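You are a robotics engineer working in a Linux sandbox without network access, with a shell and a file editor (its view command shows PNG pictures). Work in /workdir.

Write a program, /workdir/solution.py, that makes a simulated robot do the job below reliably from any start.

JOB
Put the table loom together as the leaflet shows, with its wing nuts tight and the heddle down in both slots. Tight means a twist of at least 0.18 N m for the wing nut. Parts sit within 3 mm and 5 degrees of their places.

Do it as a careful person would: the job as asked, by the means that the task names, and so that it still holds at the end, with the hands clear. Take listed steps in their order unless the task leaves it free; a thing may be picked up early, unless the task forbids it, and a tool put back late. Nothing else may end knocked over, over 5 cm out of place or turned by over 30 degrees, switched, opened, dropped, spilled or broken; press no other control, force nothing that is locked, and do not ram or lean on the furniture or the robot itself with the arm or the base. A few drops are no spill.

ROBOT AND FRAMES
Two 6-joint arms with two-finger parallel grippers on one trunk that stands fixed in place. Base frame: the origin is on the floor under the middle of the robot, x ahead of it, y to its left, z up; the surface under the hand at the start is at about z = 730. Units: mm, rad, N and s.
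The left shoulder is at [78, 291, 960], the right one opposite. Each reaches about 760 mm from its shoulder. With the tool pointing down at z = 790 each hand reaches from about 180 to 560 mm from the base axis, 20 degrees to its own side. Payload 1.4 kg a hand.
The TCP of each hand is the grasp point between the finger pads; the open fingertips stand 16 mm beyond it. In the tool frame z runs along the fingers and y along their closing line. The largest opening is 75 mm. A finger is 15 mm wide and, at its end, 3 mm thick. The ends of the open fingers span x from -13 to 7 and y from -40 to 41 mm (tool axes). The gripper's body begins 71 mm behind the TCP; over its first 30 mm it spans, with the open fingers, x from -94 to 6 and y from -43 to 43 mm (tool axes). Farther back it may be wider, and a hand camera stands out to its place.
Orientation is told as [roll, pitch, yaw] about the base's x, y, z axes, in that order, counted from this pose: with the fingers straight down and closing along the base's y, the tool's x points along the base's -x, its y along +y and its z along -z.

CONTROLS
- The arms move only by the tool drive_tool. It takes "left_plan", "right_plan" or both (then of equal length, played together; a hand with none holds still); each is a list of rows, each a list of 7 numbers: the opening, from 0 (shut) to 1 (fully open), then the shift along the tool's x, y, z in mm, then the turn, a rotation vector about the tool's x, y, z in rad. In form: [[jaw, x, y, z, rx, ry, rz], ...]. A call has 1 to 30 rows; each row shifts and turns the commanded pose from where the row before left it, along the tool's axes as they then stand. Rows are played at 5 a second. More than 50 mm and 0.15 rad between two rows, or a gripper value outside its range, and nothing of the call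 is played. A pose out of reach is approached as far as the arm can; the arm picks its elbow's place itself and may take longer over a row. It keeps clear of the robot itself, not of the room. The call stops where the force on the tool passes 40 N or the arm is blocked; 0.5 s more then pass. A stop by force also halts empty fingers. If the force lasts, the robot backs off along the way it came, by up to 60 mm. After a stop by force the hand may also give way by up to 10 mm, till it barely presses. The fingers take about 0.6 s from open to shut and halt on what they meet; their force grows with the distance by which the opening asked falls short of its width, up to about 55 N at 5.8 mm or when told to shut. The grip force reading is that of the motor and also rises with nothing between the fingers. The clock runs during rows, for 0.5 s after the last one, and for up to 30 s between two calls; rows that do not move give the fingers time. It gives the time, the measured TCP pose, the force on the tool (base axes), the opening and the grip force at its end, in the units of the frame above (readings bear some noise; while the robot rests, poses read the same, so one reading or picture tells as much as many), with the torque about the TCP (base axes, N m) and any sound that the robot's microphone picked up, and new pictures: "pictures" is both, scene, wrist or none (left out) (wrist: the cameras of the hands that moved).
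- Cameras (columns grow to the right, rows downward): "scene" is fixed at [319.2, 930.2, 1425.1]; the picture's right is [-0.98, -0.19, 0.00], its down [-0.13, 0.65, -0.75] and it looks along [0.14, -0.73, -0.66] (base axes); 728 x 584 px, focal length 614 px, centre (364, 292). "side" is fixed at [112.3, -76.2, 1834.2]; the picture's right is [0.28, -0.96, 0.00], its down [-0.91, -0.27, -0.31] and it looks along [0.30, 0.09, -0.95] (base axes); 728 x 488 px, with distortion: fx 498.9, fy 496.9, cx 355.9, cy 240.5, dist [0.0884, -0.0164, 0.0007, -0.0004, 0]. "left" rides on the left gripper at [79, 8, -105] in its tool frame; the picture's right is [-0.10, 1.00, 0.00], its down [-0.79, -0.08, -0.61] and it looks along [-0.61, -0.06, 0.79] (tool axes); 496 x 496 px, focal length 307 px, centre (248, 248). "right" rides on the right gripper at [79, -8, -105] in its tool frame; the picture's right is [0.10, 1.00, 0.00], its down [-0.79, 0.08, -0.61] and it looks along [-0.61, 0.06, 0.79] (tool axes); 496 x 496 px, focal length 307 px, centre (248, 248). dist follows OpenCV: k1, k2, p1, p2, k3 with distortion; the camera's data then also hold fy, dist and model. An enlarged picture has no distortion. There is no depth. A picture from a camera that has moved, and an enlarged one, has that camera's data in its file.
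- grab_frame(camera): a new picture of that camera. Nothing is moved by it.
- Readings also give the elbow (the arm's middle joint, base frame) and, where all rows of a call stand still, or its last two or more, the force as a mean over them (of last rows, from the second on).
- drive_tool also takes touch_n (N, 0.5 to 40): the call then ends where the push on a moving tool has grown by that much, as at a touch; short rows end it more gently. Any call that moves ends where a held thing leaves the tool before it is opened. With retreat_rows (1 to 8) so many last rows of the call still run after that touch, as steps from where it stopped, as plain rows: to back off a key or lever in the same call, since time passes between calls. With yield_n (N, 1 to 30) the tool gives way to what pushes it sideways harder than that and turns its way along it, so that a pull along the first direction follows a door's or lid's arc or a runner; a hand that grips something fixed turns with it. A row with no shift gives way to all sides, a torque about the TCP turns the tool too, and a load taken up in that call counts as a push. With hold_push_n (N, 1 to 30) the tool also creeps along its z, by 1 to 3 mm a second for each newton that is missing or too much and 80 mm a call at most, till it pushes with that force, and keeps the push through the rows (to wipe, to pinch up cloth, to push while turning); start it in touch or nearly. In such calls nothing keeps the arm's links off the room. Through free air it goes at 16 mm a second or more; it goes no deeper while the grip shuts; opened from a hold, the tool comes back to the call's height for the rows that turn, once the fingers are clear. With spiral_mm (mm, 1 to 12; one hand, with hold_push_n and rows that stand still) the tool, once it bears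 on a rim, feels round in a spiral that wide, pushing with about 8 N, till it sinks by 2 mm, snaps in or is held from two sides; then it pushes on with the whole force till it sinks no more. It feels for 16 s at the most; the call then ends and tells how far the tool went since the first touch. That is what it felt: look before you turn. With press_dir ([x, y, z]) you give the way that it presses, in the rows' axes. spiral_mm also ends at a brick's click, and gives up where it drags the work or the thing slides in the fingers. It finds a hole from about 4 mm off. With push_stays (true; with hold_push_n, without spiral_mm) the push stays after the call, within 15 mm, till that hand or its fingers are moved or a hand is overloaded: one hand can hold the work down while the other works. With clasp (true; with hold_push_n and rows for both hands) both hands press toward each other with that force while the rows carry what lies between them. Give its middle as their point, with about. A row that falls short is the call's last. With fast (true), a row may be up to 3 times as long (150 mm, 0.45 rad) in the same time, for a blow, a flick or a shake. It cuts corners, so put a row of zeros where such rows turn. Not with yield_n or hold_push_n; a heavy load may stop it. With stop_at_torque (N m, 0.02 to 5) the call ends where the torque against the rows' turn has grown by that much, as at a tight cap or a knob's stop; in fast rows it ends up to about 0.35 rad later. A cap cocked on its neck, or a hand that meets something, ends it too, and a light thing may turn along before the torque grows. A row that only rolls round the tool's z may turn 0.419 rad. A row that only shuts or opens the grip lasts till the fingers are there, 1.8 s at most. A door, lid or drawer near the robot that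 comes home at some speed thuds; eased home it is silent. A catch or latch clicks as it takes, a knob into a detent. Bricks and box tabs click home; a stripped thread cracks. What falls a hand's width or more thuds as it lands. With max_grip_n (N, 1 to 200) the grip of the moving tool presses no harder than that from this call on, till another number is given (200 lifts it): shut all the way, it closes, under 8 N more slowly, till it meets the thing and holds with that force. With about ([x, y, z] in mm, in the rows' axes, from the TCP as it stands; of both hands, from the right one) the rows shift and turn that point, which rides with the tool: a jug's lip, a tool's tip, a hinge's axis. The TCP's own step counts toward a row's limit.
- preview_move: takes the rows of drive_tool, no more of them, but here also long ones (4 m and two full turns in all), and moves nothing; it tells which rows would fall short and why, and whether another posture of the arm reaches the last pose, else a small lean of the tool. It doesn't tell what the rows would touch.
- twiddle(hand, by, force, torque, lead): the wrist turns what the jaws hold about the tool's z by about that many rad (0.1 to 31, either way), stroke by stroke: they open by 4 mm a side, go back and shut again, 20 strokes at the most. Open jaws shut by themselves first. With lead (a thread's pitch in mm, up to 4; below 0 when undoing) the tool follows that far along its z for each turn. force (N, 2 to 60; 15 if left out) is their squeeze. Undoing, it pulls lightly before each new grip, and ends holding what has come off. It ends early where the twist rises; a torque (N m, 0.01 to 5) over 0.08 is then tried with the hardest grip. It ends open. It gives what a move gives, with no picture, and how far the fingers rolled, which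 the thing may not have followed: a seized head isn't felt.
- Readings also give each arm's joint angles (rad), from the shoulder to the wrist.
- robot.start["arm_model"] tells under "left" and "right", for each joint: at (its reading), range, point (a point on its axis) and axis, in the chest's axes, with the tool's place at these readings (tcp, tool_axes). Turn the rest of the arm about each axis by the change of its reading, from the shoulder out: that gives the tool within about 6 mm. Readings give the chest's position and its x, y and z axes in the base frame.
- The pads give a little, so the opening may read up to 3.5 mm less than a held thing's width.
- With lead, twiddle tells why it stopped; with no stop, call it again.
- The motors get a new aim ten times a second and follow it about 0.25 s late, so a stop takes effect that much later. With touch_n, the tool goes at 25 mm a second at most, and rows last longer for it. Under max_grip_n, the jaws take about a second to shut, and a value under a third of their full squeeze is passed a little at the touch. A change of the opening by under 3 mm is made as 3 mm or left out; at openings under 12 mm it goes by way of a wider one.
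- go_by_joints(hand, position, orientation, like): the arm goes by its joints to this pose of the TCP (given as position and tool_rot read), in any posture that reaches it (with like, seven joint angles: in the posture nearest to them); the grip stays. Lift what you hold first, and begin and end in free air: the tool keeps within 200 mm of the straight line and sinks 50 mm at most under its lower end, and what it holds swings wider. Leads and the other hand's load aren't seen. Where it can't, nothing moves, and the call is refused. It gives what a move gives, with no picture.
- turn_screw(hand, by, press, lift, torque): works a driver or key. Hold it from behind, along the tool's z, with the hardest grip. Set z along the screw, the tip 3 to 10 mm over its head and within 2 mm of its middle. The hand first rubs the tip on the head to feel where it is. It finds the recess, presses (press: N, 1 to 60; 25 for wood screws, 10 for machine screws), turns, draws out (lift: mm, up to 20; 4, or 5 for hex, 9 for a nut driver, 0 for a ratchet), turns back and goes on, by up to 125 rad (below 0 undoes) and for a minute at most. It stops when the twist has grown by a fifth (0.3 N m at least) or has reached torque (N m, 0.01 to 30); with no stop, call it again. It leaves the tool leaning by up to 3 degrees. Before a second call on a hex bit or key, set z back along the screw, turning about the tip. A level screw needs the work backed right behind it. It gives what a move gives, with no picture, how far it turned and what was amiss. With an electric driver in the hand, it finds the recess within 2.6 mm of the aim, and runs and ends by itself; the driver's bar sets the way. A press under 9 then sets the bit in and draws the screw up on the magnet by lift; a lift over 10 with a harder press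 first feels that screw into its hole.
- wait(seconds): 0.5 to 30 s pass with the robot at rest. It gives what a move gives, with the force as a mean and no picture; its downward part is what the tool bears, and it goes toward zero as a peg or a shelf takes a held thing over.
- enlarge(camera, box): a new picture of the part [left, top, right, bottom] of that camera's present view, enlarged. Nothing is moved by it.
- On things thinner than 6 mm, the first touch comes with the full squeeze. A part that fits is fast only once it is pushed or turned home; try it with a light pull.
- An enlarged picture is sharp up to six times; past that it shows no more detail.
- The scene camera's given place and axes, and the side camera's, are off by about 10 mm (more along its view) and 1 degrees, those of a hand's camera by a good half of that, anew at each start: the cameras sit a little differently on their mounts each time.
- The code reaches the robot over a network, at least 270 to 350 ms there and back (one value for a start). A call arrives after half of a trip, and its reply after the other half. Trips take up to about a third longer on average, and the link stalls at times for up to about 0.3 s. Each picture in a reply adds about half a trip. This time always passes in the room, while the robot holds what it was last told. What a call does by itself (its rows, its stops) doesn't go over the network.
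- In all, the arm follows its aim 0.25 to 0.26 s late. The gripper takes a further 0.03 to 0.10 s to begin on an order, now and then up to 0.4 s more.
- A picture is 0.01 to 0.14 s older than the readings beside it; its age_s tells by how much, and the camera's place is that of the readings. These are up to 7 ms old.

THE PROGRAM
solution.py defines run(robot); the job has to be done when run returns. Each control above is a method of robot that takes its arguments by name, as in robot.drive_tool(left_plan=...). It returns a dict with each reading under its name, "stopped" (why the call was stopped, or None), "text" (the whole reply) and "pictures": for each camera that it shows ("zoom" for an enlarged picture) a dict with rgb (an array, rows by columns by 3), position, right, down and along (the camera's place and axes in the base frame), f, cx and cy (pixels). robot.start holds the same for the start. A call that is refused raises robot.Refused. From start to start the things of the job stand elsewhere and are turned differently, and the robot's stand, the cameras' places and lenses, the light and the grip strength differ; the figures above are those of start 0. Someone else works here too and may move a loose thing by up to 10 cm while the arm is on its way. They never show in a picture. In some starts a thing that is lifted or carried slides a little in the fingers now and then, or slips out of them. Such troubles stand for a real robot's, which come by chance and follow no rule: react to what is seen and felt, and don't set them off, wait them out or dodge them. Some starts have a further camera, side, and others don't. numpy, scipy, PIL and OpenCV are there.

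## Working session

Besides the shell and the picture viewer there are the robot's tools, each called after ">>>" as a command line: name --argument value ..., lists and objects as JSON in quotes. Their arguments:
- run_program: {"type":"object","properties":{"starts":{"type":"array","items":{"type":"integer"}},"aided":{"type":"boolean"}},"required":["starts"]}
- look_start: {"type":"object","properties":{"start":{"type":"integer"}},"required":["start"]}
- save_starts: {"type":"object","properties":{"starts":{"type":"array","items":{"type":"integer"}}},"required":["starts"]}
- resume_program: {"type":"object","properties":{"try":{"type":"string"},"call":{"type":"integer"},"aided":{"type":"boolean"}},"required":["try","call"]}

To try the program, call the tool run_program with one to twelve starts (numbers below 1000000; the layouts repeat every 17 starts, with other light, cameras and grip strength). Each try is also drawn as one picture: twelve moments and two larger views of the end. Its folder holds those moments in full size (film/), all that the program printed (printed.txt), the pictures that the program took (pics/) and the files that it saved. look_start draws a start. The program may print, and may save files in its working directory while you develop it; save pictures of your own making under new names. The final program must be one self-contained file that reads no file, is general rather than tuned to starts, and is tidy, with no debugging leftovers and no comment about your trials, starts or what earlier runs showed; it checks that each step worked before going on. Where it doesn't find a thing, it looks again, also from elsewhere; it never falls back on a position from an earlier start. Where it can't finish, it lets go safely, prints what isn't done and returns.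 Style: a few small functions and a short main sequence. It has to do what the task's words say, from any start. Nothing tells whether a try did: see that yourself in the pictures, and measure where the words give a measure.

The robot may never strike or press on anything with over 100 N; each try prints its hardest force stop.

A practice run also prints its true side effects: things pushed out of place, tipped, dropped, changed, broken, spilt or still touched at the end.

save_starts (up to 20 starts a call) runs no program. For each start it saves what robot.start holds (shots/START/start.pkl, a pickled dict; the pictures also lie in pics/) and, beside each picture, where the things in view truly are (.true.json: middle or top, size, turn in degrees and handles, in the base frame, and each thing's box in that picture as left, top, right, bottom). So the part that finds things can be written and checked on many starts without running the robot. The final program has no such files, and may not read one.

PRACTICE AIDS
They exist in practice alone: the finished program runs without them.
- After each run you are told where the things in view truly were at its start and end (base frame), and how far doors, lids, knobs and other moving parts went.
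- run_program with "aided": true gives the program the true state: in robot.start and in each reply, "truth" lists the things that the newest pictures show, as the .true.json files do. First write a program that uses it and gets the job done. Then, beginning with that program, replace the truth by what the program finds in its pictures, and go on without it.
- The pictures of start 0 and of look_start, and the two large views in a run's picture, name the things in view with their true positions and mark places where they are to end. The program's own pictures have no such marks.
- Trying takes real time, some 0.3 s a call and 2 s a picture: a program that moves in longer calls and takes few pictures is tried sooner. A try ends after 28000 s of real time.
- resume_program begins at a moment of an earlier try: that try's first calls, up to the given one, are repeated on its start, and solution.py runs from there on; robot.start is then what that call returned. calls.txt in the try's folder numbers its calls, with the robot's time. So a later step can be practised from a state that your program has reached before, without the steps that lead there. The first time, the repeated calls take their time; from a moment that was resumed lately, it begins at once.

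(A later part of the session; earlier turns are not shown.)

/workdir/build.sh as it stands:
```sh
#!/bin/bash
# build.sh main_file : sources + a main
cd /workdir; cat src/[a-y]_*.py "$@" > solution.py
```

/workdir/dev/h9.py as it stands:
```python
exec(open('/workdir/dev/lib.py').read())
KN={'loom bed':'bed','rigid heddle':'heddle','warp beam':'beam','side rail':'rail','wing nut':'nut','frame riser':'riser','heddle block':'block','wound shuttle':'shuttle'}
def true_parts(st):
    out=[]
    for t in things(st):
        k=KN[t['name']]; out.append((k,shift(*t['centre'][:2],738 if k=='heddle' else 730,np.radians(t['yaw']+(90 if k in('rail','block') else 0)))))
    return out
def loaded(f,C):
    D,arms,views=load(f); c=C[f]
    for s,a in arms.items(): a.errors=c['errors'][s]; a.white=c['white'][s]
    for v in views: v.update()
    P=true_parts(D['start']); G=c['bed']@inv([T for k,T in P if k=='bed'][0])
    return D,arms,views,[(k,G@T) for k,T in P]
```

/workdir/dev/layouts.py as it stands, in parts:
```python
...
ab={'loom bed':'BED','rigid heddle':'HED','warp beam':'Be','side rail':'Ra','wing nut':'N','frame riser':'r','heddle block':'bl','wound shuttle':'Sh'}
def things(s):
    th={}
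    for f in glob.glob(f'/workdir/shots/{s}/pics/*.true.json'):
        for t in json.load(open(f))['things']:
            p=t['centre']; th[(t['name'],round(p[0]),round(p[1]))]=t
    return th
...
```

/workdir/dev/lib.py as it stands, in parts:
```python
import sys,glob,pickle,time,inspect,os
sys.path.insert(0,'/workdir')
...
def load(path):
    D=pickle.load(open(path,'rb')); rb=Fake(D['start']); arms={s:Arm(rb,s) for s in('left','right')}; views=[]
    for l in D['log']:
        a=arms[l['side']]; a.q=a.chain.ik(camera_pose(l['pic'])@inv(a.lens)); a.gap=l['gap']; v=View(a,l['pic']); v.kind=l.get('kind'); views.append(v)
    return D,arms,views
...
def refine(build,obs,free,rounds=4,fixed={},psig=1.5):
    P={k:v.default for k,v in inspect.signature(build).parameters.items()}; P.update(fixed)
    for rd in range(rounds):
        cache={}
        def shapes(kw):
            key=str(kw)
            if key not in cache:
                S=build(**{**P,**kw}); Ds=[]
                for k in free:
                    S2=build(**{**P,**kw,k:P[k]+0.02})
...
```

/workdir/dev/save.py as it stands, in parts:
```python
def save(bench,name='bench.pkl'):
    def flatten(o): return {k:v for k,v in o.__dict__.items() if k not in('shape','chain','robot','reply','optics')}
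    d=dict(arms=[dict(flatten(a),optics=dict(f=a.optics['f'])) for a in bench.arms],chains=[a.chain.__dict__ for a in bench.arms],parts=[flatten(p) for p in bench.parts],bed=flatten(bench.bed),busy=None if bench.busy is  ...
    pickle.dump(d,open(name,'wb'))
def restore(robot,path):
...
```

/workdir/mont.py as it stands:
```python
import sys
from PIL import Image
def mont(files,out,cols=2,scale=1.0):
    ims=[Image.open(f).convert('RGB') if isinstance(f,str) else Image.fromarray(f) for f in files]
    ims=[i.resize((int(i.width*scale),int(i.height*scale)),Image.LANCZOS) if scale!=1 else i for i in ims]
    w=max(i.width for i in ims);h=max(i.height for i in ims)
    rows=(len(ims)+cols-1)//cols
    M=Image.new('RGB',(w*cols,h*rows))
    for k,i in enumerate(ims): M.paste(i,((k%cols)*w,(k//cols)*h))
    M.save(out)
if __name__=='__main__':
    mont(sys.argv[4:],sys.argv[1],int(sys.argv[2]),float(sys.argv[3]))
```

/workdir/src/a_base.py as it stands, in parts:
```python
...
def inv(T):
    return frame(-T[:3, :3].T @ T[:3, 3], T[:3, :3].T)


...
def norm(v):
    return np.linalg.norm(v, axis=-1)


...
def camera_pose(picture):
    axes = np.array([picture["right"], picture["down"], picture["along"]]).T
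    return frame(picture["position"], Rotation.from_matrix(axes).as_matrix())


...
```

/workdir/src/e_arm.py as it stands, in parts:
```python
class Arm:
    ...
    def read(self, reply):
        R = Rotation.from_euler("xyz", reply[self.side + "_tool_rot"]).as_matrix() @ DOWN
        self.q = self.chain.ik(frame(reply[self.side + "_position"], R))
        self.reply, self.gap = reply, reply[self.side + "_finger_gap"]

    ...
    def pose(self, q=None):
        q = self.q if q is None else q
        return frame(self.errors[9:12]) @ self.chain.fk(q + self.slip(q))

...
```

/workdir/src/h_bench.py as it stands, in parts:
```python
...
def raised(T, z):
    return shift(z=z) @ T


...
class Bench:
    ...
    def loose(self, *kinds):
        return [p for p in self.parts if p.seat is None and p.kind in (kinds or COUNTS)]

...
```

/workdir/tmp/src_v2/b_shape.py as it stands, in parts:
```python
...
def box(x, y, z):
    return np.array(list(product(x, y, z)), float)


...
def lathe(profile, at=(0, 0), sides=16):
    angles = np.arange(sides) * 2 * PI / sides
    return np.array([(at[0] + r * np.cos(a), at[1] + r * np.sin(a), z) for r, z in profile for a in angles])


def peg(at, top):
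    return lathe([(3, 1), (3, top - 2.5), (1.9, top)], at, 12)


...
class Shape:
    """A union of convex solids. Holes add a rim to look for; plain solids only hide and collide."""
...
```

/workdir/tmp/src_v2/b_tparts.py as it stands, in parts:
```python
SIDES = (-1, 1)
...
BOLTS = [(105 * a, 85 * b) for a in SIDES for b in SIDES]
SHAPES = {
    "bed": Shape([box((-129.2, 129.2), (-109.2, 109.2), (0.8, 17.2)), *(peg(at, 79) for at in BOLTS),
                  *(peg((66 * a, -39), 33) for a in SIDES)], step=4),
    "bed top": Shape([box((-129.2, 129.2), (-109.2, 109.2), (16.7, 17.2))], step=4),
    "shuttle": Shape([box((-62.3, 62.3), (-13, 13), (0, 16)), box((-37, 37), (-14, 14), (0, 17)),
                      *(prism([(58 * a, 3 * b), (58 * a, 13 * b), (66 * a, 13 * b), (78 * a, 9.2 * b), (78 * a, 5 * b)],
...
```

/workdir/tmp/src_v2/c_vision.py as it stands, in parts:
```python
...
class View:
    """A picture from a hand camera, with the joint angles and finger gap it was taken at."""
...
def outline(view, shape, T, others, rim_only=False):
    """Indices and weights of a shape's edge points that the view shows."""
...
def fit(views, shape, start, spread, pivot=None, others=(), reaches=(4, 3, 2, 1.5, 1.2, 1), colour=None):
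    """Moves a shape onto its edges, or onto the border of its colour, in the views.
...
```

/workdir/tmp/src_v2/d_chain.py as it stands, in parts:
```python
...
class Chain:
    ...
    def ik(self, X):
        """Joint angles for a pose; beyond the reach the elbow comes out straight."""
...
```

View /tmp/m.png

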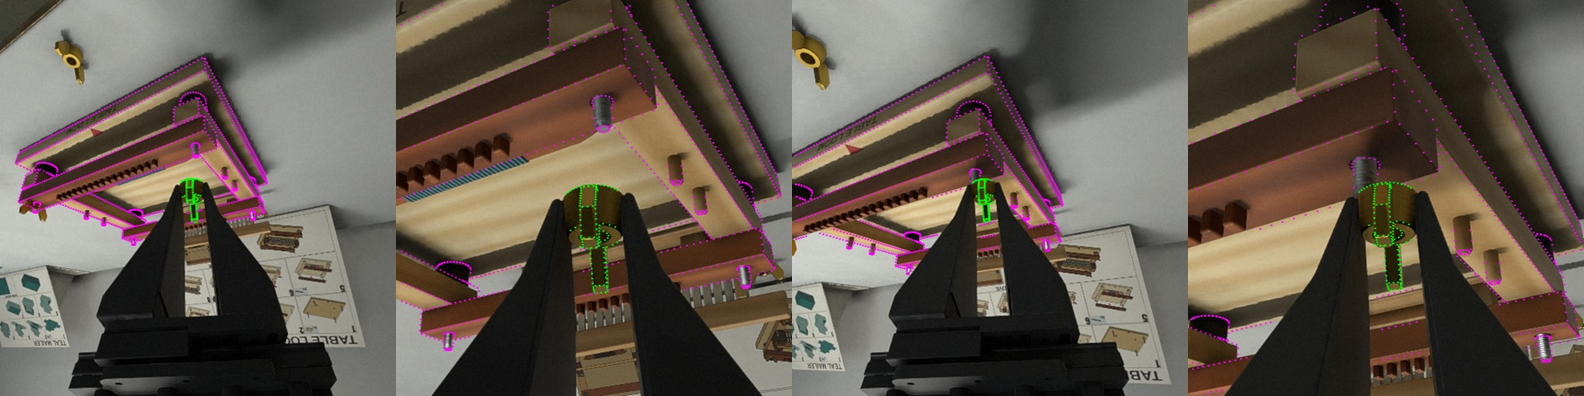

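```bash
cd /workdir; awk '/^RAKE/{p=1} /^PLAN riser left \[385/{exit} p' runs/030_start13/notes.txt | grep -v -e TEXT | cut -c1-140 | paste -sd' ' | sed 's/   show/ #/g' | fold -w 4000; echo; awk '/^RAKE nut right/{p=1} p' runs/030_start0/notes.txt | grep -v -e TEXT | cut -c1-140;  awk '/^#108[1-9] |^#109[0-2] /{p=1} /^#1090 /{exit} p' runs/030_start0/replies.txt | grep -e '^#' -e right_position -e right_tool_rot -e 'out of reach' -e 'right_joint' -e right_force -e stopped | paste -sd' ' | sed 's/#/\n#/g' | sed 's/right_//g' | cut -c1-250; ls runs/030_start0/show* | tail -3
```

```text
RAKE riser right 740.61 [ 0.75  0.07 -0.66] call 341 inspect riser [-3.46  2.94 -0.04] 15.48 0.51 0.15 # 68 inspect riser [-1.81  4.47 -0.02] -12.75 0.45 0.17 # 69 on top [-2.26 -0.86  3.27] F [-12.9, -0.6, 4.1] # 70 drawn [ 9.28 -0.39  2.8 ] F [7.8, -0.9, -2.9] # 71 drawn [24.75  0.69  2.53] F [6.5, 0.2, -1.6] # 72 drawn [38.61  1.58  2.23] F [5.6, 0.1, -1.4] # 73 drawn [53.86  3.15  1.88] F [4.3, 1.0, -1.6] # 74 inspect riser [-8.3  -0.36 -0.03] -9.63 0.59 0.19 # 75 PLAN riser right [ 730. -229.] [380. 300. 730.] 1.32 -0.48 call 361 t 4401.7 inspect riser [ 2.15 -2.39 -6.15] -23.2 0.75 0.6 # 76 inspect riser [ 0.06 -2.77 -0.62] -2.22 0.68 0.63 # 77 at grasp [-0.22 -1.81 -0.83] [-0.33  0.96 -0.31] gripped 21.9 24.0 lifted 21.9    held 0.6 [ 0.78  0.68  0.42  0.35  0.4  -0.47] 21.9 # 78 down [ 4.18 -0.28  1.07  0.46 -0.82 -0.41] F [-4.2, -8.4, 1.5] inspect riser [1.92 0.68 2.01] 2.26 0.73 0.51 # 79 TRUE ['riser[383, 303, 737] 116/0']

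RAKE nut right 719.07 [ 0.69  0.19 -0.7 ] call 1081
inspect nut [-3.57  3.62 -0.03] -2.17 0.53 0.25
  show 242
inspect nut [-2.2   4.19 -0.03] 0.37 0.49 0.24
  show 243
on top [-1.99 -2.84  0.04] F [-6.6, -2.2, 1.9]
  show 244
drawn [13.7   1.23  8.75] F [7.0, 1.6, -2.0]
  show 245
drawn [29.38  5.26 11.88] F [5.8, 0.5, -3.1]
  show 246
drawn [44.49  9.46 11.51] F [6.2, 1.3, -2.1]
  show 247
drawn [58.48 13.25 11.17] F [4.9, 1.6, -2.0]
  show 248
inspect nut [ 2.33 -4.5   0.  ] 42.92 0.14 0.03
  show 249
TROUBLE the nut is not where it was call 1101 bed[425, 199, 770] -94/0; riser[502, 87, 757] 72/0; riser[518, 297, 757] 0/0; riser[333, 101, 

#1082 drive_tool [('plan', 30)] position: [723.1, -94.8, 897.8] tool_rot: [0.777, 0.187, -1.415] force: [8.8, 1.7, 0.5] joint angles: [0.216, 1.206, 0.0, 0.588, 0.557, 1.482, 1.745] 
#1083 drive_tool [('plan', 6)] position: [738.9, -105.6, 798.1] tool_rot: [0.782, 0.218, -1.459] force: [-4.2, -0.5, 1.2] joint angles: [0.195, 1.407, 0.0, 0.597, 0.339, 1.477, 1.785] 
#1086 drive_tool [('plan', 11)] position: [737.7, -101.8, 777.4] tool_rot: [0.787, 0.215, -1.456] force: [-6.6, -2.9, 1.6] joint angles: [0.204, 1.443, 0.0, 0.604, 0.286, 1.484, 1.785] 
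#1089 drive_tool [('plan', 12)] position: [737.3, -95.1, 754.6] tool_rot: [0.803, 0.217, -1.447] force: [-6.6, -2.2, 1.9] joint angles: [0.213, 1.504, 0.0, 0.586, 0.23, 1.485, 1.789] 
#1091 drive_tool [('plan', 6)] position: [721.9, -99.0, 745.2] tool_rot: [0.793, 0.216, -1.45] force: [7.0, 1.6, -2.0] joint angles: [0.213, 1.41, 0.0, 0.813, 0.106, 1.487, 1.789] 
#1093 drive_tool [('plan', 6)] position: [706.3, -102.9, 741.4] tool_rot: [0.784, 0.215, -1.454] force: [5.8, 0.5, -3.1] joint angles: [0.213, 1.333, 0.0, 0.99, 0.016, 1.487, 1.791] 
#1095 drive_tool [('plan', 6)] position: [691.2, -107.0, 741.1] tool_rot: [0.782, 0.214, -1.456] force: [6.2, 1.3, -2.1] joint angles: [0.211, 1.267, 0.0, 1.136, -0.063, 1.487, 1.791] 
#1097 drive_tool [('plan', 6)] position: [677.2, -110.7, 740.8] tool_rot: [0.784, 0.214, -1.456] force: [4.9, 1.6, -2.0] joint angles: [0.209, 1.213, 0.0, 1.258, -0.133, 1.487, 1.791] 
#1099 drive_tool [('plan', 7)] position: [673.5, -109.5, 767.5] tool_rot: [0.77, 0.215, -1.456] force: [3.8, 0.9, -2.9] joint angles: [0.213, 1.133, 0.0, 1.292, -0.072, 1.487, 1.791] 
#1102 drive_tool [('plan', 5)] position: [673.1, -109.0, 766.1] tool_rot: [0.77, 0.215, -1.459] force: [-0.6, -1.0, 0.7] joint angles: [0.215, 1.134, 0.0, 1.293, -0.077, 1.489, 1.794] 
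#1103 drive_tool [('plan', 4), ('max_grip_n', 200)] position: [673.0, -108.9, 766.1] tool_rot: [0.77, 0.215, -1.459] force: [-0.5, -0.9, 1.1] joint angles: [0.215, 1.134, 0.0, 1.293, -0.077, 1.489, 1.794] 
#1104 drive_tool [('plan', 7)] position: [670.9, -108.5, 805.3] tool_rot: [0.761, 0.215, -1.459] force: [4.9, 1.5, -2.1] joint angles: [0.216, 1.035, 0.0, 1.309, 0.016, 1.489, 1.794] 
#1105 drive_tool [('plan', 30)] position: [460.4, -380.9, 944.8] tool_rot: [0.272, -0.232, -1.007] force: [5.0, 0.3, 0.3] joint angles: [-0.291, 0.332, 0.0, 1.597, 0.862, 1.513, 0.695] 
#1106 drive_tool [('plan', 24)] position: [200.7, -429.5, 999.1] tool_rot: [0.044, -0.007, -0.48] force: [2.3, -1.3, 1.3] joint angles: [-0.726, -0.141, 0.0, 1.88, 1.407, 1.527, -0.246] 
#1107 drive_tool [('left_plan', 4)] position: [200.6, -429.4, 999.1] tool_rot: [0.044, -0.007, -0.48] force: [2.6, -1.2, 1.5] joint angles: [-0.726, -0.141, 0.0, 1.88, 1.407, 1.527, -0.246] 
#1108 drive_tool [('plan', 4)] position: [200.0, -428.7, 999.2] tool_rot: [0.044, -0.003, -0.48] force: [0.8, -1.0, 1.2] joint angles: [-0.724, -0.141, 0.0, 1.88, 1.41, 1.527, -0.246]
runs/030_start0/show_247.jpg
runs/030_start0/show_248.jpg
runs/030_start0/show_249.jpg
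```

```bash
cd /workdir/runs/030_start0; python - <<'E'
import sys; sys.path.insert(0,'/workdir')
from mont import mont
from PIL import Image
import numpy as np
ims=[np.array(Image.open(f'show_{n}.jpg')) for n in (243,249)]+[np.array(Image.open(f'show_{n}.jpg').crop((150,100,350,300)).resize((496,496),Image.LANCZOS)) for n in (244,245,246,248)]
mont(ims,'/tmp/m.png',3,0.8)
E
```

```text
(no output)
```

View /tmp/m.png

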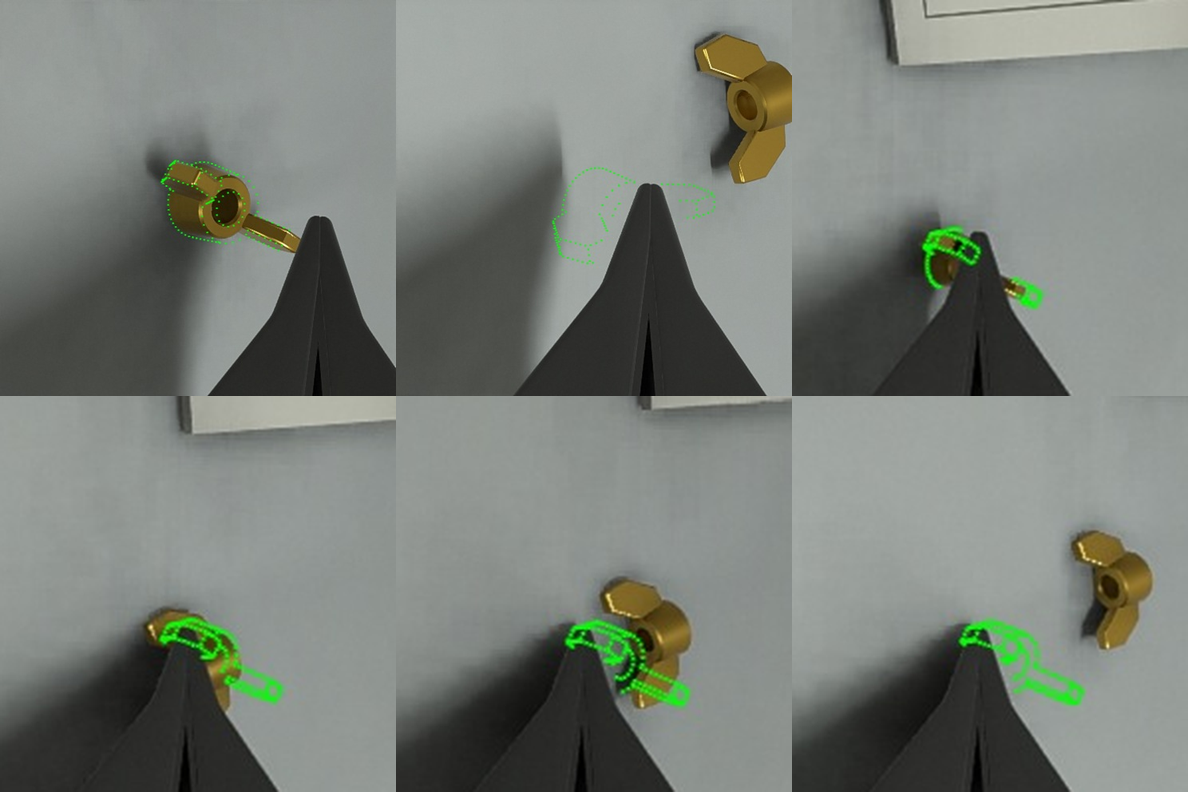

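>>> save_starts --starts '[51,68,85,102,119,64,81,98,115,132]'

```text
shots/51: start.pkl, pics/000_scene.true.json, pics/000_right.true.json, pics/000_left.true.json, pics/000_side.true.json
shots/68: start.pkl, pics/000_scene.true.json, pics/000_right.true.json, pics/000_left.true.json, pics/000_side.true.json
shots/85: start.pkl, pics/000_scene.true.json, pics/000_right.true.json, pics/000_left.true.json, pics/000_side.true.json
shots/102: start.pkl, pics/000_scene.true.json, pics/000_right.true.json, pics/000_left.true.json, pics/000_side.true.json
shots/119: start.pkl, pics/000_scene.true.json, pics/000_right.true.json, pics/000_left.true.json, pics/000_side.true.json
shots/64: start.pkl, pics/000_scene.true.json, pics/000_right.true.json, pics/000_left.true.json, pics/000_side.true.json
shots/81: start.pkl, pics/000_scene.true.json, pics/000_right.true.json, pics/000_left.true.json, pics/000_side.true.json
shots/98: start.pkl, pics/000_scene.true.json, pics/000_right.true.json, pics/000_left.true.json, pics/000_side.true.json
shots/115: start.pkl, pics/000_scene.true.json, pics/000_right.true.json, pics/000_left.true.json, pics/000_side.true.json
shots/132: start.pkl, pics/000_scene.true.json, pics/000_right.true.json, pics/000_left.true.json, pics/000_side.true.json
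```

```bash
cd /workdir; cat dev/layouts.py; head -c 600 shots/0/pics/000_scene.true.json
```

```text
import json,glob,pickle,numpy as np,sys
ab={'loom bed':'BED','rigid heddle':'HED','warp beam':'Be','side rail':'Ra','wing nut':'N','frame riser':'r','heddle block':'bl','wound shuttle':'Sh'}
def things(s):
    th={}
    for f in glob.glob(f'/workdir/shots/{s}/pics/*.true.json'):
        for t in json.load(open(f))['things']:
            p=t['centre']; th[(t['name'],round(p[0]),round(p[1]))]=t
    return th
if __name__=='__main__':
  for s in (map(int,sys.argv[1:]) if sys.argv[1:] else range(17)):
    print(s,' '.join(f"{ab.get(k[0],k[0])}({k[1]},{k[2]}{','+str(round(t['yaw'])) if ab.get(k[0]) in('BED','HED','Be','Ra','Sh') else ''})" for k,t in sorted(things(s).items())))
{"time_s": 0.0, "things": [{"name": "loom bed", "centre": [427.0, 194.0, 770.0], "size": [260.0, 220.0, 79.0], "yaw": -96.0, "tilt": 0, "foot_top_z": [730.0, 809.0], "box": [293, 239, 467, 397]}, {"name": "frame riser", "centre": [474.0, 21.0, 737.0], "size": [24.0, 23.0, 14.0], "yaw": 82.0, "tilt": 0, "foot_top_z": [730.0, 744.0], "box": [369, 248, 382, 261]}, {"name": "frame riser", "centre": [318.0, -149.0, 737.0], "size": [24.0, 23.0, 14.0], "yaw": 143.0, "tilt": 0, "foot_top_z": [730.0, 744.0], "box": [461, 207, 473, 219]}, {"name": "frame riser", "centre": [478.0, -78.0, 737.0], "size": 
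```

```bash
cd /workdir; python - <<'E'
import sys; sys.path.insert(0,'dev')
from layouts import *
for group in ([0,17,34,51,68,85,102,119],[13,30,47,64,81,98,115,132]):
  for s in group:
    th=things(s); out=[]
    for k,t in th.items():
        p=np.array(t['centre'][:2]); d=min(np.linalg.norm(p-(60,y)) for y in (300,-300))
        if d>640 or ab[k[0]]=='BED': out.append(f"{ab[k[0]]}({p[0]:.0f},{p[1]:.0f},{t['yaw']:.0f})={d:.0f}")
    print(s,' '.join(sorted(out)))
for s in range(1,17):
    th=things(s); out=[]
    for k,t in th.items():
        p=np.array(t['centre'][:2]); d=min(np.linalg.norm(p-(60,y)) for y in (300,-300))
        if d>660: out.append(f"{ab[k[0]]}({p[0]:.0f},{p[1]:.0f},{t['yaw']:.0f})={d:.0f}")
    print(s,' '.join(sorted(out)))
E
```

```text
0 BED(427,194,-96)=382 N(755,-104,136)=722
17 BED(427,194,-96)=382 N(755,-104,136)=722
34 BED(427,194,-96)=382 N(755,-104,136)=722
51 BED(427,194,-96)=382 N(755,-104,136)=722
68 BED(427,194,-96)=382 N(755,-104,136)=722
85 BED(427,194,-96)=382 N(755,-104,136)=722
102 BED(427,194,-96)=382 N(755,-104,136)=722
119 BED(427,194,-96)=382 N(755,-104,136)=722
13 BED(522,100,-93)=503 HED(689,73,-91)=669 r(794,-228,78)=738
30 BED(522,100,-93)=503 HED(689,73,-91)=669 r(794,-228,78)=738
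47 BED(522,100,-93)=503 HED(689,73,-91)=669 r(794,-228,78)=738
64 BED(522,100,-93)=503 HED(688,73,-91)=668 r(794,-228,78)=738
81 BED(522,100,-93)=503 HED(689,73,-91)=669 r(794,-228,78)=738
98 BED(522,100,-93)=503 HED(688,73,-91)=668 r(794,-228,78)=738
115 BED(522,100,-93)=503 HED(689,73,-91)=669 r(794,-228,78)=738
132 BED(522,100,-93)=503 HED(689,73,-91)=669 r(794,-228,78)=738
1 
2 
3 
4 
5 
6 HED(672,26,-110)=671
7 
8 
9 r(723,-122,-105)=686
10 bl(662,-15,159)=666
11 
12 
13 HED(689,73,-91)=669 r(794,-228,78)=738
14 N(717,-155,-51)=673
15 
16 
```

```bash
cd /workdir; grep -e '^#26[2-9] ' -e '^#27[0-4] ' runs/030_start10/replies.txt | cut -c1-100; awk '/^PLAN.*call 388/{p=1} /^PLAN beam/{exit} p' runs/030_start10/notes.txt | grep -e PLAN -e held -e stroke -e home -e misfit | cut -c1-120
cat > dev/m10.py <<'E'
def run(robot):
    r=robot.grab_frame(camera='left'); t=r['truth']; t=t['things'] if isinstance(t,dict) else t
    for x in t:
        if x['name'] in('side rail','frame riser','loom bed','wound shuttle'): print(x['name'],x['centre'],x['yaw'],x['tilt'],x['foot_top_z'])
    robot.grab_frame(camera='scene')
    print(robot.start['left_position'],robot.start['left_tool_rot'],robot.start['left_force'])
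E
./build.sh dev/save.py dev/m10.py
```

```text
#262 drive_tool [('left_plan', 18)]
#264 drive_tool [('left_plan', 12), ('touch_n', 14)]
#265 drive_tool [('left_plan', 7)]
#266 drive_tool [('left_plan', 6), ('touch_n', 14)]
#267 drive_tool [('left_plan', 7)]
#268 drive_tool [('left_plan', 6), ('touch_n', 14)]
#269 drive_tool [('left_plan', 7)]
#270 drive_tool [('left_plan', 5), ('touch_n', 14)]
#271 drive_tool [('left_plan', 8)]
#272 drive_tool [('left_plan', 6), ('touch_n', 14)]
#273 drive_tool [('left_plan', 7)]
#274 drive_tool [('left_plan', 6), ('touch_n', 14)]
PLAN rail left [383. 486.] [425. 230. 762.] 0.3 -1.19 call 388 t 4488.25
   held 0.52 [ 0.14 -0.34  1.72 -0.06 -0.02 -0.4 ] 23.3
   held 0.59 [ 0.21 -0.29  1.68 -0.25 -0.   -0.3 ] 23.3
stroke rail 0 [-2.05  3.42 -3.74  0.02 -0.05 -0.16] [-3.76 -3.66] F [1.1, -1.1, 6.3]
   held 0.57 [ 0.21 -0.31  1.43 -0.26 -0.09 -0.25] 23.3
stroke rail 1 [ 0.33  2.79 -3.74  0.24 -0.1   0.5 ] [-3.74 -3.19] F [1.4, -0.6, 7.0]
   held 0.61 [ 0.22 -0.27  1.7  -0.13  0.51 -0.18] 23.3
stroke rail 2 [ -0.35  -0.57 -13.4    0.12   0.15  -0.07] [-12.69 -14.88] F [-0.5, 0.7, 1.2]
home 0 [-0.55 -0.59 36.4   0.    0.76 -0.14] F [-0.5, 0.7, 1.2] None
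home 1 [-0.45 -0.3   1.34  0.02  0.05 -0.01] F [3.2, -0.2, 4.6] None
misfit rail 0.71 [ 0.27 -0.27 -1.58 -0.12  0.38 -0.25]
PLAN rail left [361. 557.] [426.  20. 762.] 0.3 -0.98 call 411 t 4524.68
   held 0.59 [-0.96 -0.22  1.01 -0.41 -0.31 -0.18] 23.3
   held 0.65 [-0.92 -0.12 -0.13 -0.49  0.9  -0.07] 23.3
stroke rail 0 [-1.83  4.29 -2.28 -0.01 -0.36 -0.28] [-0.15 -2.6 ] F [2.6, -2.8, 5.6]
   held 0.64 [-1.55 -0.08  0.57 -0.29  0.25  0.02] 23.3
stroke rail 1 [ 0.59  2.03 -1.57  0.   -0.26  0.17] [-3.43 -0.82] F [2.4, -0.7, 6.5]
   held 0.63 [-1.6  -0.09  0.81 -0.72 -0.2  -0.01] 23.3
stroke rail 2 [-0.14  0.04 -2.03  0.12 -0.31 -0.04] [-3.28 -1.08] F [3.2, -0.9, 7.4]
   held 0.67 [-1.62 -0.14  1.1  -0.68  0.14  0.06] 23.3
stroke rail 3 [ -1.03  -1.8  -14.76   0.29   0.04  -0.07] [-14.58 -15.65] F [4.7, -3.7, 0.4]
home 0 [-1.11 -1.88 32.04  0.26  0.37 -0.14] F [4.7, -3.7, 0.4] None
home 1 [-0.54 -2.14 -0.1  -0.32  0.06 -0.15] F [0.5, -1.0, 2.8] None
misfit rail 0.72 [-1.42  0.56 -0.06 -0.53  0.4  -0.38]
```

>>> resume_program --try "030_start10" --call 266 --aided true

```text
start 10: the program ran to its end; ended at 631 s after 2 calls; force stops 0; side effects: tl rail1 is still touched; picture: runs/032_start10/film.png
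truly, at the start (base frame, mm): loom bed middle [420.0, 125.0, 770.0], turned -90.0 degrees; frame riser middle [509.0, -255.0, 737.0], turned 110.0 degrees; frame riser middle [313.0, -268.0, 737.0], turned 156.0 degrees; frame riser middle [266.0, 68.0, 737.0], turned -72.0 degrees; frame riser middle [454.0, -280.0, 737.0], turned -87.0 degrees; side rail middle [405.0, 431.0, 746.0], turned -89.0 degrees; side rail middle [378.0, 486.0, 746.0], turned -92.0 degrees; warp beam middle [409.0, 310.0, 741.0], turned -169.0 degrees; warp beam middle [384.0, 382.0, 741.0], turned 3.0 degrees; heddle block middle [662.0, -15.0, 751.0], turned 159.0 degrees; heddle block middle [306.0, -105.0, 751.0], turned -9.0 degrees; rigid heddle middle [583.0, 121.0, 772.0], turned -91.0 degrees; wound shuttle middle [577.0, -149.0, 739.0], turned -76.0 degrees; wing nut middle [258.0, 163.0, 739.0], turned -18.0 degrees; wing nut middle [669.0, 208.0, 739.0], turned -92.0 degrees; wing nut middle [385.0, -190.0, 739.0], turned 109.0 degrees
truly, at the end (base frame, mm): loom bed middle [420.0, 125.0, 770.0], turned -90.0 degrees; frame riser middle [335.0, 20.0, 757.0], turned 155.0 degrees; frame riser middle [505.0, 230.0, 757.0], turned -143.0 degrees; frame riser middle [335.0, 230.0, 757.0], turned 15.0 degrees; frame riser middle [505.0, 19.0, 757.0], turned -45.0 degrees; side rail middle [420.0, 230.0, 785.0], turned -90.0 degrees; side rail middle [378.0, 486.0, 746.0], turned -92.0 degrees; warp beam middle [409.0, 310.0, 741.0], turned -169.0 degrees; warp beam middle [384.0, 382.0, 741.0], turned 3.0 degrees; heddle block middle [662.0, -15.0, 751.0], turned 159.0 degrees; heddle block middle [306.0, -105.0, 751.0], turned -9.0 degrees; rigid heddle middle [583.0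, 121.0, 772.0], turned -91.0 degrees; wound shuttle middle [380.0, 124.0, 759.0], turned 90.0 degrees; wing nut middle [258.0, 163.0, 739.0], turned -18.0 degrees; wing nut middle [669.0, 208.0, 739.0], turned -92.0 degrees; wing nut middle [385.0, -190.0, 739.0], turned 109.0 degrees
loom bed [420.0, 125.0, 770.0] -90.0 0 [730.0, 809.0]
frame riser [335.0, 20.0, 757.0] 155.0 0 [750.0, 764.0]
frame riser [505.0, 230.0, 757.0] -143.0 2 [750.0, 765.0]
frame riser [335.0, 230.0, 757.0] 15.0 0 [750.0, 764.0]
frame riser [505.0, 19.0, 757.0] -45.0 0 [750.0, 764.0]
side rail [420.0, 230.0, 785.0] -90.0 3 [763.0, 807.0]
side rail [378.0, 486.0, 746.0] -92.0 0 [730.0, 762.0]
wound shuttle [380.0, 124.0, 759.0] 90.0 0 [750.0, 767.0]
[407.8, 232.8, 787.5] [-0.026, 0.04, -0.026] [-1.5, 0.1, 7.2]
```

```bash
cd /workdir; tail -3 runs/029_start0/calls.txt; head -2 runs/029_start0/calls.txt; grep -v -e TEXT -e show runs/029_start0/notes.txt | tail -22 | cut -c1-150
cat > dev/m10.py <<'E'
def run(robot):
    r=robot.grab_frame(camera='scene'); t=r['truth']; t=t['things'] if isinstance(t,dict) else t
    for x in t: print(x['name'],x['centre'],x['size'],x['yaw'],x['tilt'],x['foot_top_z'])
    b=[x for x in t if x['name']=='loom bed'][0]['box']
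    robot.enlarge(camera='scene',box=[b[0]-15,b[1]-25,b[2]+15,b[3]+5])
E
./build.sh dev/save.py dev/m10.py
```

```text
636 1390.2 s drive_tool
637 1392.6 s drive_tool
638 1393.2 s grab_frame
1 6.9 s drive_tool
2 8.0 s drive_tool
PLAN heddle left [633.96 208.34] 1.12 -0.16 call 107 t 1385.6
inspect heddle [ 2.31 -0.41  0.01] 0.1 0.63 0
inspect heddle [0.25 0.26 0.  ] 0.09 0.61 0
at grasp [1.22 1.74 1.43] [1.   1.49 1.42]
gripped 7.4 12.86
   held 0.67 [  1.35  -4.56  -3.19 -16.48   0.62   0.24] 7.4
     try 0.57 [ 0.73  3.78 -1.92 -0.01 -0.13  0.06]
     try 0.57 [ 0.73  3.78 -1.92 -0.01 -0.13  0.06]
   bed 0.57 [ 0.73  3.78 -1.92 -0.01 -0.13  0.06]
   held 0.62 [  1.54  -4.29  -3.27 -18.7   -0.51   1.35] 7.4
     try 0.52 [-0.31 -0.62 -2.68  0.05 -0.09  0.07]
     try 0.52 [-0.31 -0.63 -2.67  0.05 -0.09  0.07]
   bed 0.52 [-0.31 -0.62 -2.68  0.05 -0.09  0.07]
stroke heddle 0 [-5.55 19.76 24.45  2.78  1.22  0.2 ] [26.14 24.19] F [-2.6, -0.1, 18.1]
   held 0.72 [  0.62  -4.22  -7.03 -16.97   2.76   1.55] 7.4
     try 0.52 [ 1.59 -0.13 -1.97  0.   -0.15 -0.22]
     try 0.52 [ 1.59 -0.13 -1.97  0.   -0.15 -0.22]
   bed 0.52 [ 1.59 -0.13 -1.97  0.   -0.15 -0.22]
stroke heddle 1 [-2.78 -9.88  4.59  0.79  1.52  0.58] [15.31 -0.86] F [-2.0, 1.5, 11.7]
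home 0 [ -5.88 -12.31  -4.91  -0.98   4.67   1.36] F [-2.0, 1.5, 11.7] None
home 1 [-8.7  -5.64 -2.25 -0.07  1.7   1.41] F [1.8, -1.9, 1.0] None
[([428.0, 193.0, 770.0], -96.0, 0), ([439.0, 298.0, 803.0], 85.0, 0), ([417.0, 89.0, 803.0], -95.0, 0), ([425.0, 193.0, 802.0], -95.0, 4)]
```

>>> resume_program --try "029_start0" --call 638 --aided true

```text
start 0: the program crashed; ended at 1394 s after 1 calls; force stops 0; side effects: none; picture: runs/033_start0/film.png
truly, at the start (base frame, mm): loom bed middle [427.0, 194.0, 770.0], turned -96.0 degrees; frame riser middle [474.0, 21.0, 737.0], turned 82.0 degrees; frame riser middle [318.0, -149.0, 737.0], turned 143.0 degrees; frame riser middle [478.0, -78.0, 737.0], turned -104.0 degrees; frame riser middle [400.0, -36.0, 737.0], turned -21.0 degrees; side rail middle [574.0, 489.0, 746.0], turned -81.0 degrees; side rail middle [568.0, 578.0, 746.0], turned -103.0 degrees; warp beam middle [563.0, 369.0, 741.0], turned -1.0 degrees; warp beam middle [482.0, 424.0, 741.0], turned 4.0 degrees; heddle block middle [411.0, 13.0, 751.0], turned 89.0 degrees; heddle block middle [531.0, -130.0, 751.0], turned -89.0 degrees; rigid heddle middle [634.0, 206.0, 772.0], turned -67.0 degrees; wound shuttle middle [383.0, -288.0, 739.0], turned -173.0 degrees; wing nut middle [619.0, 37.0, 739.0], turned 157.0 degrees; wing nut middle [755.0, -104.0, 739.0], turned 136.0 degrees; wing nut middle [385.0, -177.0, 739.0], turned -39.0 degrees
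truly, at the end (base frame, mm): loom bed middle [428.0, 193.0, 770.0], turned -96.0 degrees; frame riser middle [502.0, 80.0, 757.0], turned 69.0 degrees; frame riser middle [522.0, 289.0, 757.0], turned 25.0 degrees; frame riser middle [333.0, 97.0, 757.0], turned 94.0 degrees; frame riser middle [353.0, 306.0, 757.0], turned 119.0 degrees; side rail middle [438.0, 298.0, 780.0], turned -96.0 degrees; side rail middle [417.0, 89.0, 780.0], turned -96.0 degrees; warp beam middle [512.0, 185.0, 793.0], turned -96.0 degrees; warp beam middle [343.0, 202.0, 793.0], turned -96.0 degrees; heddle block middle [439.0, 298.0, 803.0], turned 85.0 degrees; heddle block middle [417.0, 89.0, 803.0], turned -95.0 degrees; rigid heddle middle [425.0, 193.0, 802.0], turned -95.0 degrees; wound shuttle middle [388.0, 197.0, 759.0], turned -96.0 degrees; wing nut middle [619.0, 37.0, 739.0], turned 157.0 degrees; wing nut middle [755.0, -104.0, 739.0], turned 136.0 degrees; wing nut middle [333.0, 97.0, 807.0], turned -132.0 degrees
loom bed [428.0, 193.0, 770.0] [260.0, 220.0, 79.0] -96.0 0 [730.0, 809.0]
frame riser [502.0, 80.0, 757.0] [24.0, 23.0, 14.0] 69.0 0 [750.0, 764.0]
frame riser [522.0, 289.0, 757.0] [24.0, 23.0, 14.0] 25.0 0 [750.0, 764.0]
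frame riser [333.0, 97.0, 757.0] [24.0, 23.0, 14.0] 94.0 0 [750.0, 764.0]
frame riser [353.0, 306.0, 757.0] [24.0, 23.0, 14.0] 119.0 0 [750.0, 764.0]
side rail [438.0, 298.0, 780.0] [24.0, 200.0, 32.0] -96.0 0 [764.0, 796.0]
side rail [417.0, 89.0, 780.0] [24.0, 200.0, 32.0] -96.0 0 [764.0, 796.0]
warp beam [512.0, 185.0, 793.0] [240.0, 26.0, 23.0] -96.0 0 [782.0, 805.0]
warp beam [343.0, 202.0, 793.0] [240.0, 26.0, 23.0] -96.0 0 [782.0, 805.0]
heddle block [439.0, 298.0, 803.0] [22.0, 50.0, 42.0] 85.0 0 [782.0, 824.0]
heddle block [417.0, 89.0, 803.0] [22.0, 50.0, 42.0] -95.0 0 [782.0, 824.0]
rigid heddle [425.0, 193.0, 802.0] [232.0, 8.0, 68.0] -95.0 4 [760.0, 843.0]
wound shuttle [388.0, 197.0, 759.0] [156.0, 28.0, 17.0] -96.0 0 [750.0, 767.0]
wing nut [619.0, 37.0, 739.0] [33.0, 15.0, 18.0] 157.0 0 [730.0, 748.0]
wing nut [755.0, -104.0, 739.0] [33.0, 15.0, 18.0] 136.0 0 [730.0, 748.0]
wing nut [333.0, 97.0, 807.0] [33.0, 15.0, 18.0] -132.0 0 [798.0, 816.0]
Traceback (most recent call last):
  File "solution.py", line 1556, in run
    b=[x for x in t if x['name']=='loom bed'][0]['box']
      ~~~~~~~~~~~~~~~~~~~~~~~~~~~~~~~~~~~~~~~~~~^^^^^^^
KeyError: 'box'
```

```bash
cd /workdir; cat runs/030_start0/pics/*30_left.json | head -c 600; echo; ls runs/030_start0/pics | grep -E '^0[0-5][0-9]_.*png' | paste -sd' '
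cat > dev/pics.py <<'E'
exec(open('/workdir/dev/h9.py').read()); exec(open('/workdir/dev/save.py').read())
import json
from PIL import Image
def picture(path):
    d=json.load(open(path[:-4]+'.json')); d['rgb']=np.array(Image.open(path).convert('RGB')); return d
def view_of(arm,path,gap=75):
    p=picture(path); arm.q=arm.chain.ik(camera_pose(p)@inv(arm.lens)); arm.gap=gap; return View(arm,p)
def run_views(run,lo,hi,pkl='bench51.pkl'):
    b=restore(None,f'/workdir/runs/{run}/{pkl}'); out=[]
    for f in sorted(glob.glob(f'/workdir/runs/{run}/pics/*.png')):
        n,side=os.path.basename(f)[:-4].split('_')[:2]
        if lo<=int(n)<=hi and side in('left','right'): out.append(view_of(b.arms[side=='right'],f))
    return b,out
E
cat > dev/q1.py <<'E'
exec(open('/workdir/dev/pics.py').read())
def bed(hx=129.2,hy=109.2,z0=0.8,z1=17.2,top=79,pin=33,px=66,py=-39):
    return Shape([box((-hx,hx),(-hy,hy),(z0,z1)),*(peg(at,top) for at in BOLTS),*(peg((px*a,py),pin) for a in SIDES)],step=3)
for run in ('030_start0','030_start10','030_start7','030_start6'):
    b,V=run_views(run,1,51); obs=[]
    for v in V:
        T,q,_=fit([v],SHAPES['bed'],b.bed.pose,[15]*3+[.06]*3,v.pose,(),(8,6,4,3,2,1.5,1))
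        if q>0.55: obs.append(dict(views=[v],T=T,sigma=[15]*3+[.06]*3,pivot=v.pose,first=(3,2,1.5)))
    print(run,len(obs),end=' '); refine(bed,obs,['z0','z1','pin','px','py'],rounds=5,psig=3)
E
python dev/q1.py
```

```text
{"position": [302.0, 400.9, 1121.8], "right": [0.0107, 0.9999, 0.0073], "down": [0.4451, -0.0112, 0.8954], "along": [0.8954, -0.0063, -0.4452], "f": 306.8, "cx": 248.0, "cy": 248.0, "age_s": 0.034}{"position": [292.4, 30.4, 925.1], "right": [-0.8415, 0.5402, 0.0097], "down": [0.4351, 0.6668, 0.605], "along": [0.3204, 0.5133, -0.7961], "f": 306.8, "cx": 248.0, "cy": 248.0, "age_s": 0.03}{"position": [188.8, 498.6, 1104.3], "right": [0.0098, 1.0, 0.003], "down": [0.784, -0.0095, 0.6207], "along": [0.6207, -0.0038, -0.7841], "f": 306.8, "cx": 248.0, "cy": 248.0, "age_s": 0.036}
000_left.png 000_right.png 000_scene.png 000_side.png 007_left.png 009_left.png 012_left.png 015_left.png 017_left.png 020_left.png 026_right.png 028_right.png 031_right.png 034_right.png 036_right.png 039_right.png 042_right.png 045_right.png 048_right.png 050_right.png 053_right.png 059_left.png
030_start0 10 Traceback (most recent call last):
  File "/workdir/dev/q1.py", line 9, in <module>
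    print(run,len(obs),end=' '); refine(bed,obs,['z0','z1','pin','px','py'],rounds=5,psig=3)
                                 ~~~~~~^^^^^^^^^^^^^^^^^^^^^^^^^^^^^^^^^^^^^^^^^^^^^^^^^^^^^
  File "<string>", line 24, in refine
AttributeError: 'function' object has no attribute 'signature'
```

```bash
cd /workdir; sed -i 's/^import sys,glob,pickle,time,inspect,os/import sys,glob,pickle,time,os; import inspect as pyinspect/; s/inspect.signature(build)/pyinspect.signature(build)/' dev/lib.py; sed -i 's/run_views(run,1,51)/run_views(run,1,72)/' dev/q1.py; python dev/q1.py; grep -n grab runs/030_start0/calls.txt | head -24 | awk '{print $1}' | cut -d: -f2 | paste -sd' '; ls runs/030_start0/pics | grep png | sort -n | sed -n '5,30p' | cut -d_ -f1 | paste -sd' '
```

```text
030_start0 16 q 0.74 z0=1.06, z1=17.78, pin=32.95, px=66.0, py=-38.94
030_start10 16 q 0.74 z0=-2.6, z1=17.76, pin=33.18, px=65.99, py=-39.04
5 7 9 11 13 15 19 21 23 25 27 29 31 33 35 37 39 43 45 47 49 51 53 56
007 009 012 015 017 020 026 028 031 034 036 039 042 045 048 050 053 059 061 064 066 069 072 073 075 076Traceback (most recent call last):
  File "/workdir/dev/q1.py", line 5, in <module>
    b,V=run_views(run,1,72); obs=[]
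        ~~~~~~~~~^^^^^^^^^^
  File "<string>", line 9, in run_views
  File "<string>", line 6, in restore
FileNotFoundError: [Errno 2] No such file or directory: '/workdir/runs/030_start7/bench51.pkl'
```

```bash
cd /workdir/runs/030_start0; grep -n -e show -e '^PLAN' -e '^stroke' -e misfit notes.txt | sed -n '14,60p' | cut -c1-40 | paste -sd' ' | cut -c1-1500; ls pics | grep zoom.png | sort -n | sed -n '8,40p' | paste -sd' '
```

```text
114:  show 12 115:stroke shuttle 0 [ 2.84  3.06 -1.38  119:  show 13 120:stroke shuttle 1 [ 1.97  0.35 -4.96  124:  show 14 125:stroke shuttle 2 [ 0.42  0.19 -4.01  129:  show 15 130:stroke shuttle 3 [-1.84  0.68 -1.16  134:  show 16 135:stroke shuttle 4 [  0.4    0.25 -11. 144:misfit shuttle 0.68 [ 1.29 -0.67 -0. 145:  show 17 147:PLAN riser left [400. -34.] [353. 31 153:  show 18 156:  show 19 160:  show 20 164:  show 21 168:  show 22 179:  show 23 180:  show 24 184:  show 25 185:  show 26 186:stroke riser 0 [ 2.91  5.58 -1.42  0 190:  show 27 191:  show 28 192:stroke riser 1 [ 1.17  0.5  -1.6   0 196:  show 29 197:  show 30 198:stroke riser 2 [-0.07 -0.26 -1.45  0 202:  show 31 203:  show 32 204:stroke riser 3 [ 1.44 -0.76 -1.65  0 208:  show 33 209:  show 34 210:stroke riser 4 [ 1.07 -0.21 -1.42  0 214:  show 35 215:  show 36 216:stroke riser 5 [-0.23 -0.44 -1.57  0 220:  show 37 221:  show 38 222:stroke riser 6 [ 1.24 -0.47 -1.46  0 226:  show 39 227:  show 40 228:stroke riser 7 [ 1.06  0.78 -1.77  0 232:  show 41 233:  show 42 234:stroke riser 8 [ 0.28 -1.22 -1.55  0
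149_zoom.png 153_zoom.png 156_zoom.png 164_zoom.png 167_zoom.png 170_zoom.png 174_zoom.png 177_zoom.png 180_zoom.png 183_zoom.png 187_zoom.png 190_zoom.png 193_zoom.png 196_zoom.png 211_zoom.png 214_zoom.png 217_zoom.png 220_zoom.png 228_zoom.png 231_zoom.png 235_zoom.png 238_zoom.png 241_zoom.png 254_zoom.png 257_zoom.png 261_zoom.png 264_zoom.png 267_zoom.png 276_zoom.png 279_zoom.png 282_zoom.png 285_zoom.png 297_zoom.png
```

```bash
cd /workdir/runs/030_start0; python ../../mont.py /tmp/m.png 3 1 show_024.jpg show_026.jpg show_017.jpg
```

```text
(no output)
```

View /tmp/m.png

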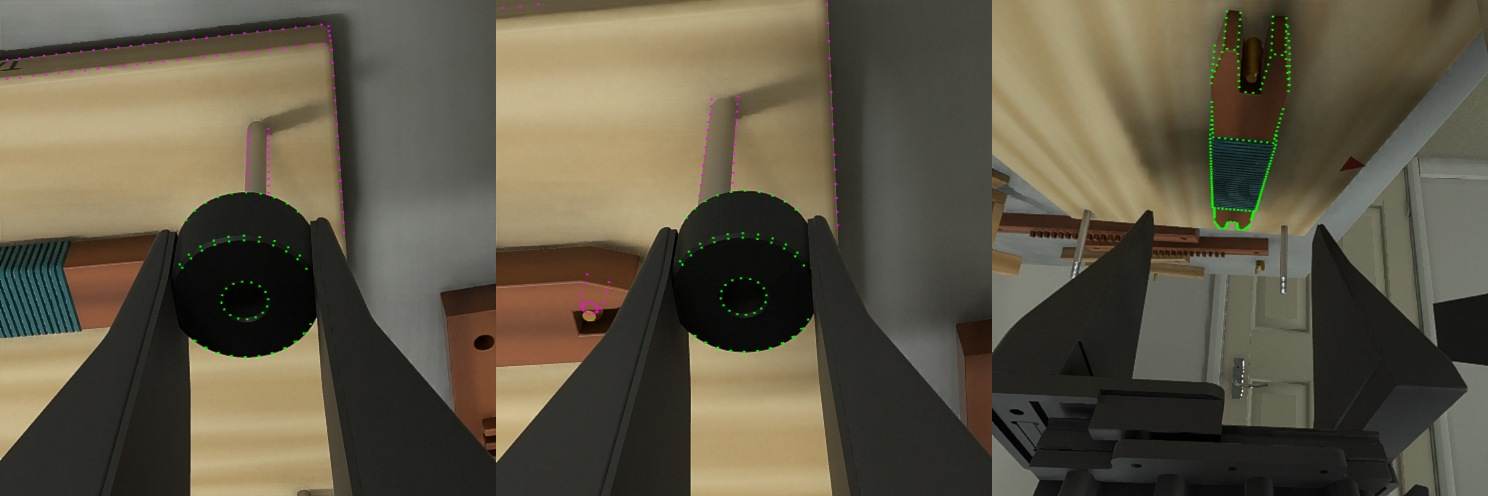

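```bash
cd /workdir; cat > dev/q1.py <<'E'
exec(open('/workdir/dev/pics.py').read())
def pg(at,top,r,c,R=3): return lathe([(R, 1), (R, top - c), (r, top)], at, 12)
def bed(hx=129.2,hy=109.2,z0=0.8,z1=19.2,top=79,pin=35,px=66,py=-39,r=2.5,c=1.5,pr=1.9):
    return Shape([box((-hx,hx),(-hy,hy),(z0,z1)),*(pg(at,top,r,c) for at in BOLTS),*(pg((px*a,py),pin,pr,2.5) for a in SIDES)],step=3)
def rail(hx=100,hy=12,z0=0,z1=18,top=32,px=16,r=1.9,hr=3.55,hz=18):
    return Shape([box((-hx, hx), (-hy, hy), (z0, z1)), *(pg((px * a, 0), top,r,2.5) for a in SIDES)],[(85 * a, 0, hz, hr) for a in SIDES],step=2)
runs=[('030_start0','bench51.pkl'),('030_start10','bench51.pkl'),('030_start6','bench51.pkl')]
for run,pk in runs:
    b,V=run_views(run,1,72,pk); obs=[]
    for v in V:
        T,q,_=fit([v],SHAPES['bed'],b.bed.pose,[15]*3+[.06]*3,v.pose,(),(8,6,4,3,2,1.5,1))
        if q>0.55: obs.append(dict(views=[v],T=raised(T,-2),sigma=[15]*3+[.06]*3,pivot=v.pose,first=(3,2,1.5)))
    print(run,len(obs),end=' '); refine(bed,obs,['z0','pin','r','hx','hy','top'],rounds=5,psig=2)
    obs=[]
    for v in run_views(run,1,700,pk)[1]:
      for p in b.loose('rail'):
        if norm(v.pose[:3,3]-p.pose[:3,3])<330 and len(outline(v,SHAPES['rail'],p.pose,())[0])>150:
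            T,q,_=fit([v],SHAPES['rail'],p.pose,[8]*3+[.03]*3,None,(),(12,8,6,4,3,2,1.5,1))
            if q>0.55: obs.append(dict(views=[v],T=T,sigma=[8]*3+[.03]*3,first=(3,2,1.5)))
    print(run,len(obs),end=' '); refine(rail,obs,['z0','z1','hy','hx','hz','r'],rounds=5,psig=2)
E
python dev/q1.py
```

```text
030_start0 16 q 0.732 z0=2.6, pin=34.49, r=1.79, hx=129.33, hy=109.25, top=80.27
030_start0 6 q 0.794 z0=1.33, z1=17.9, hy=11.81, hx=99.64, hz=17.93, r=1.23
030_start10 16 q 0.739 z0=-1.21, pin=34.71, r=1.85, hx=129.29, hy=109.15, top=80.11
030_start10 8 q 0.761 z0=-1.39, z1=17.07, hy=11.91, hx=99.84, hz=17.37, r=1.6
030_start6 15 q 0.702 z0=0.06, pin=34.2, r=1.92, hx=129.4, hy=109.2, top=80.16
030_start6 7 q 0.768 z0=-4.46, z1=17.76, hy=11.88, hx=99.67, hz=17.81, r=1.56
```

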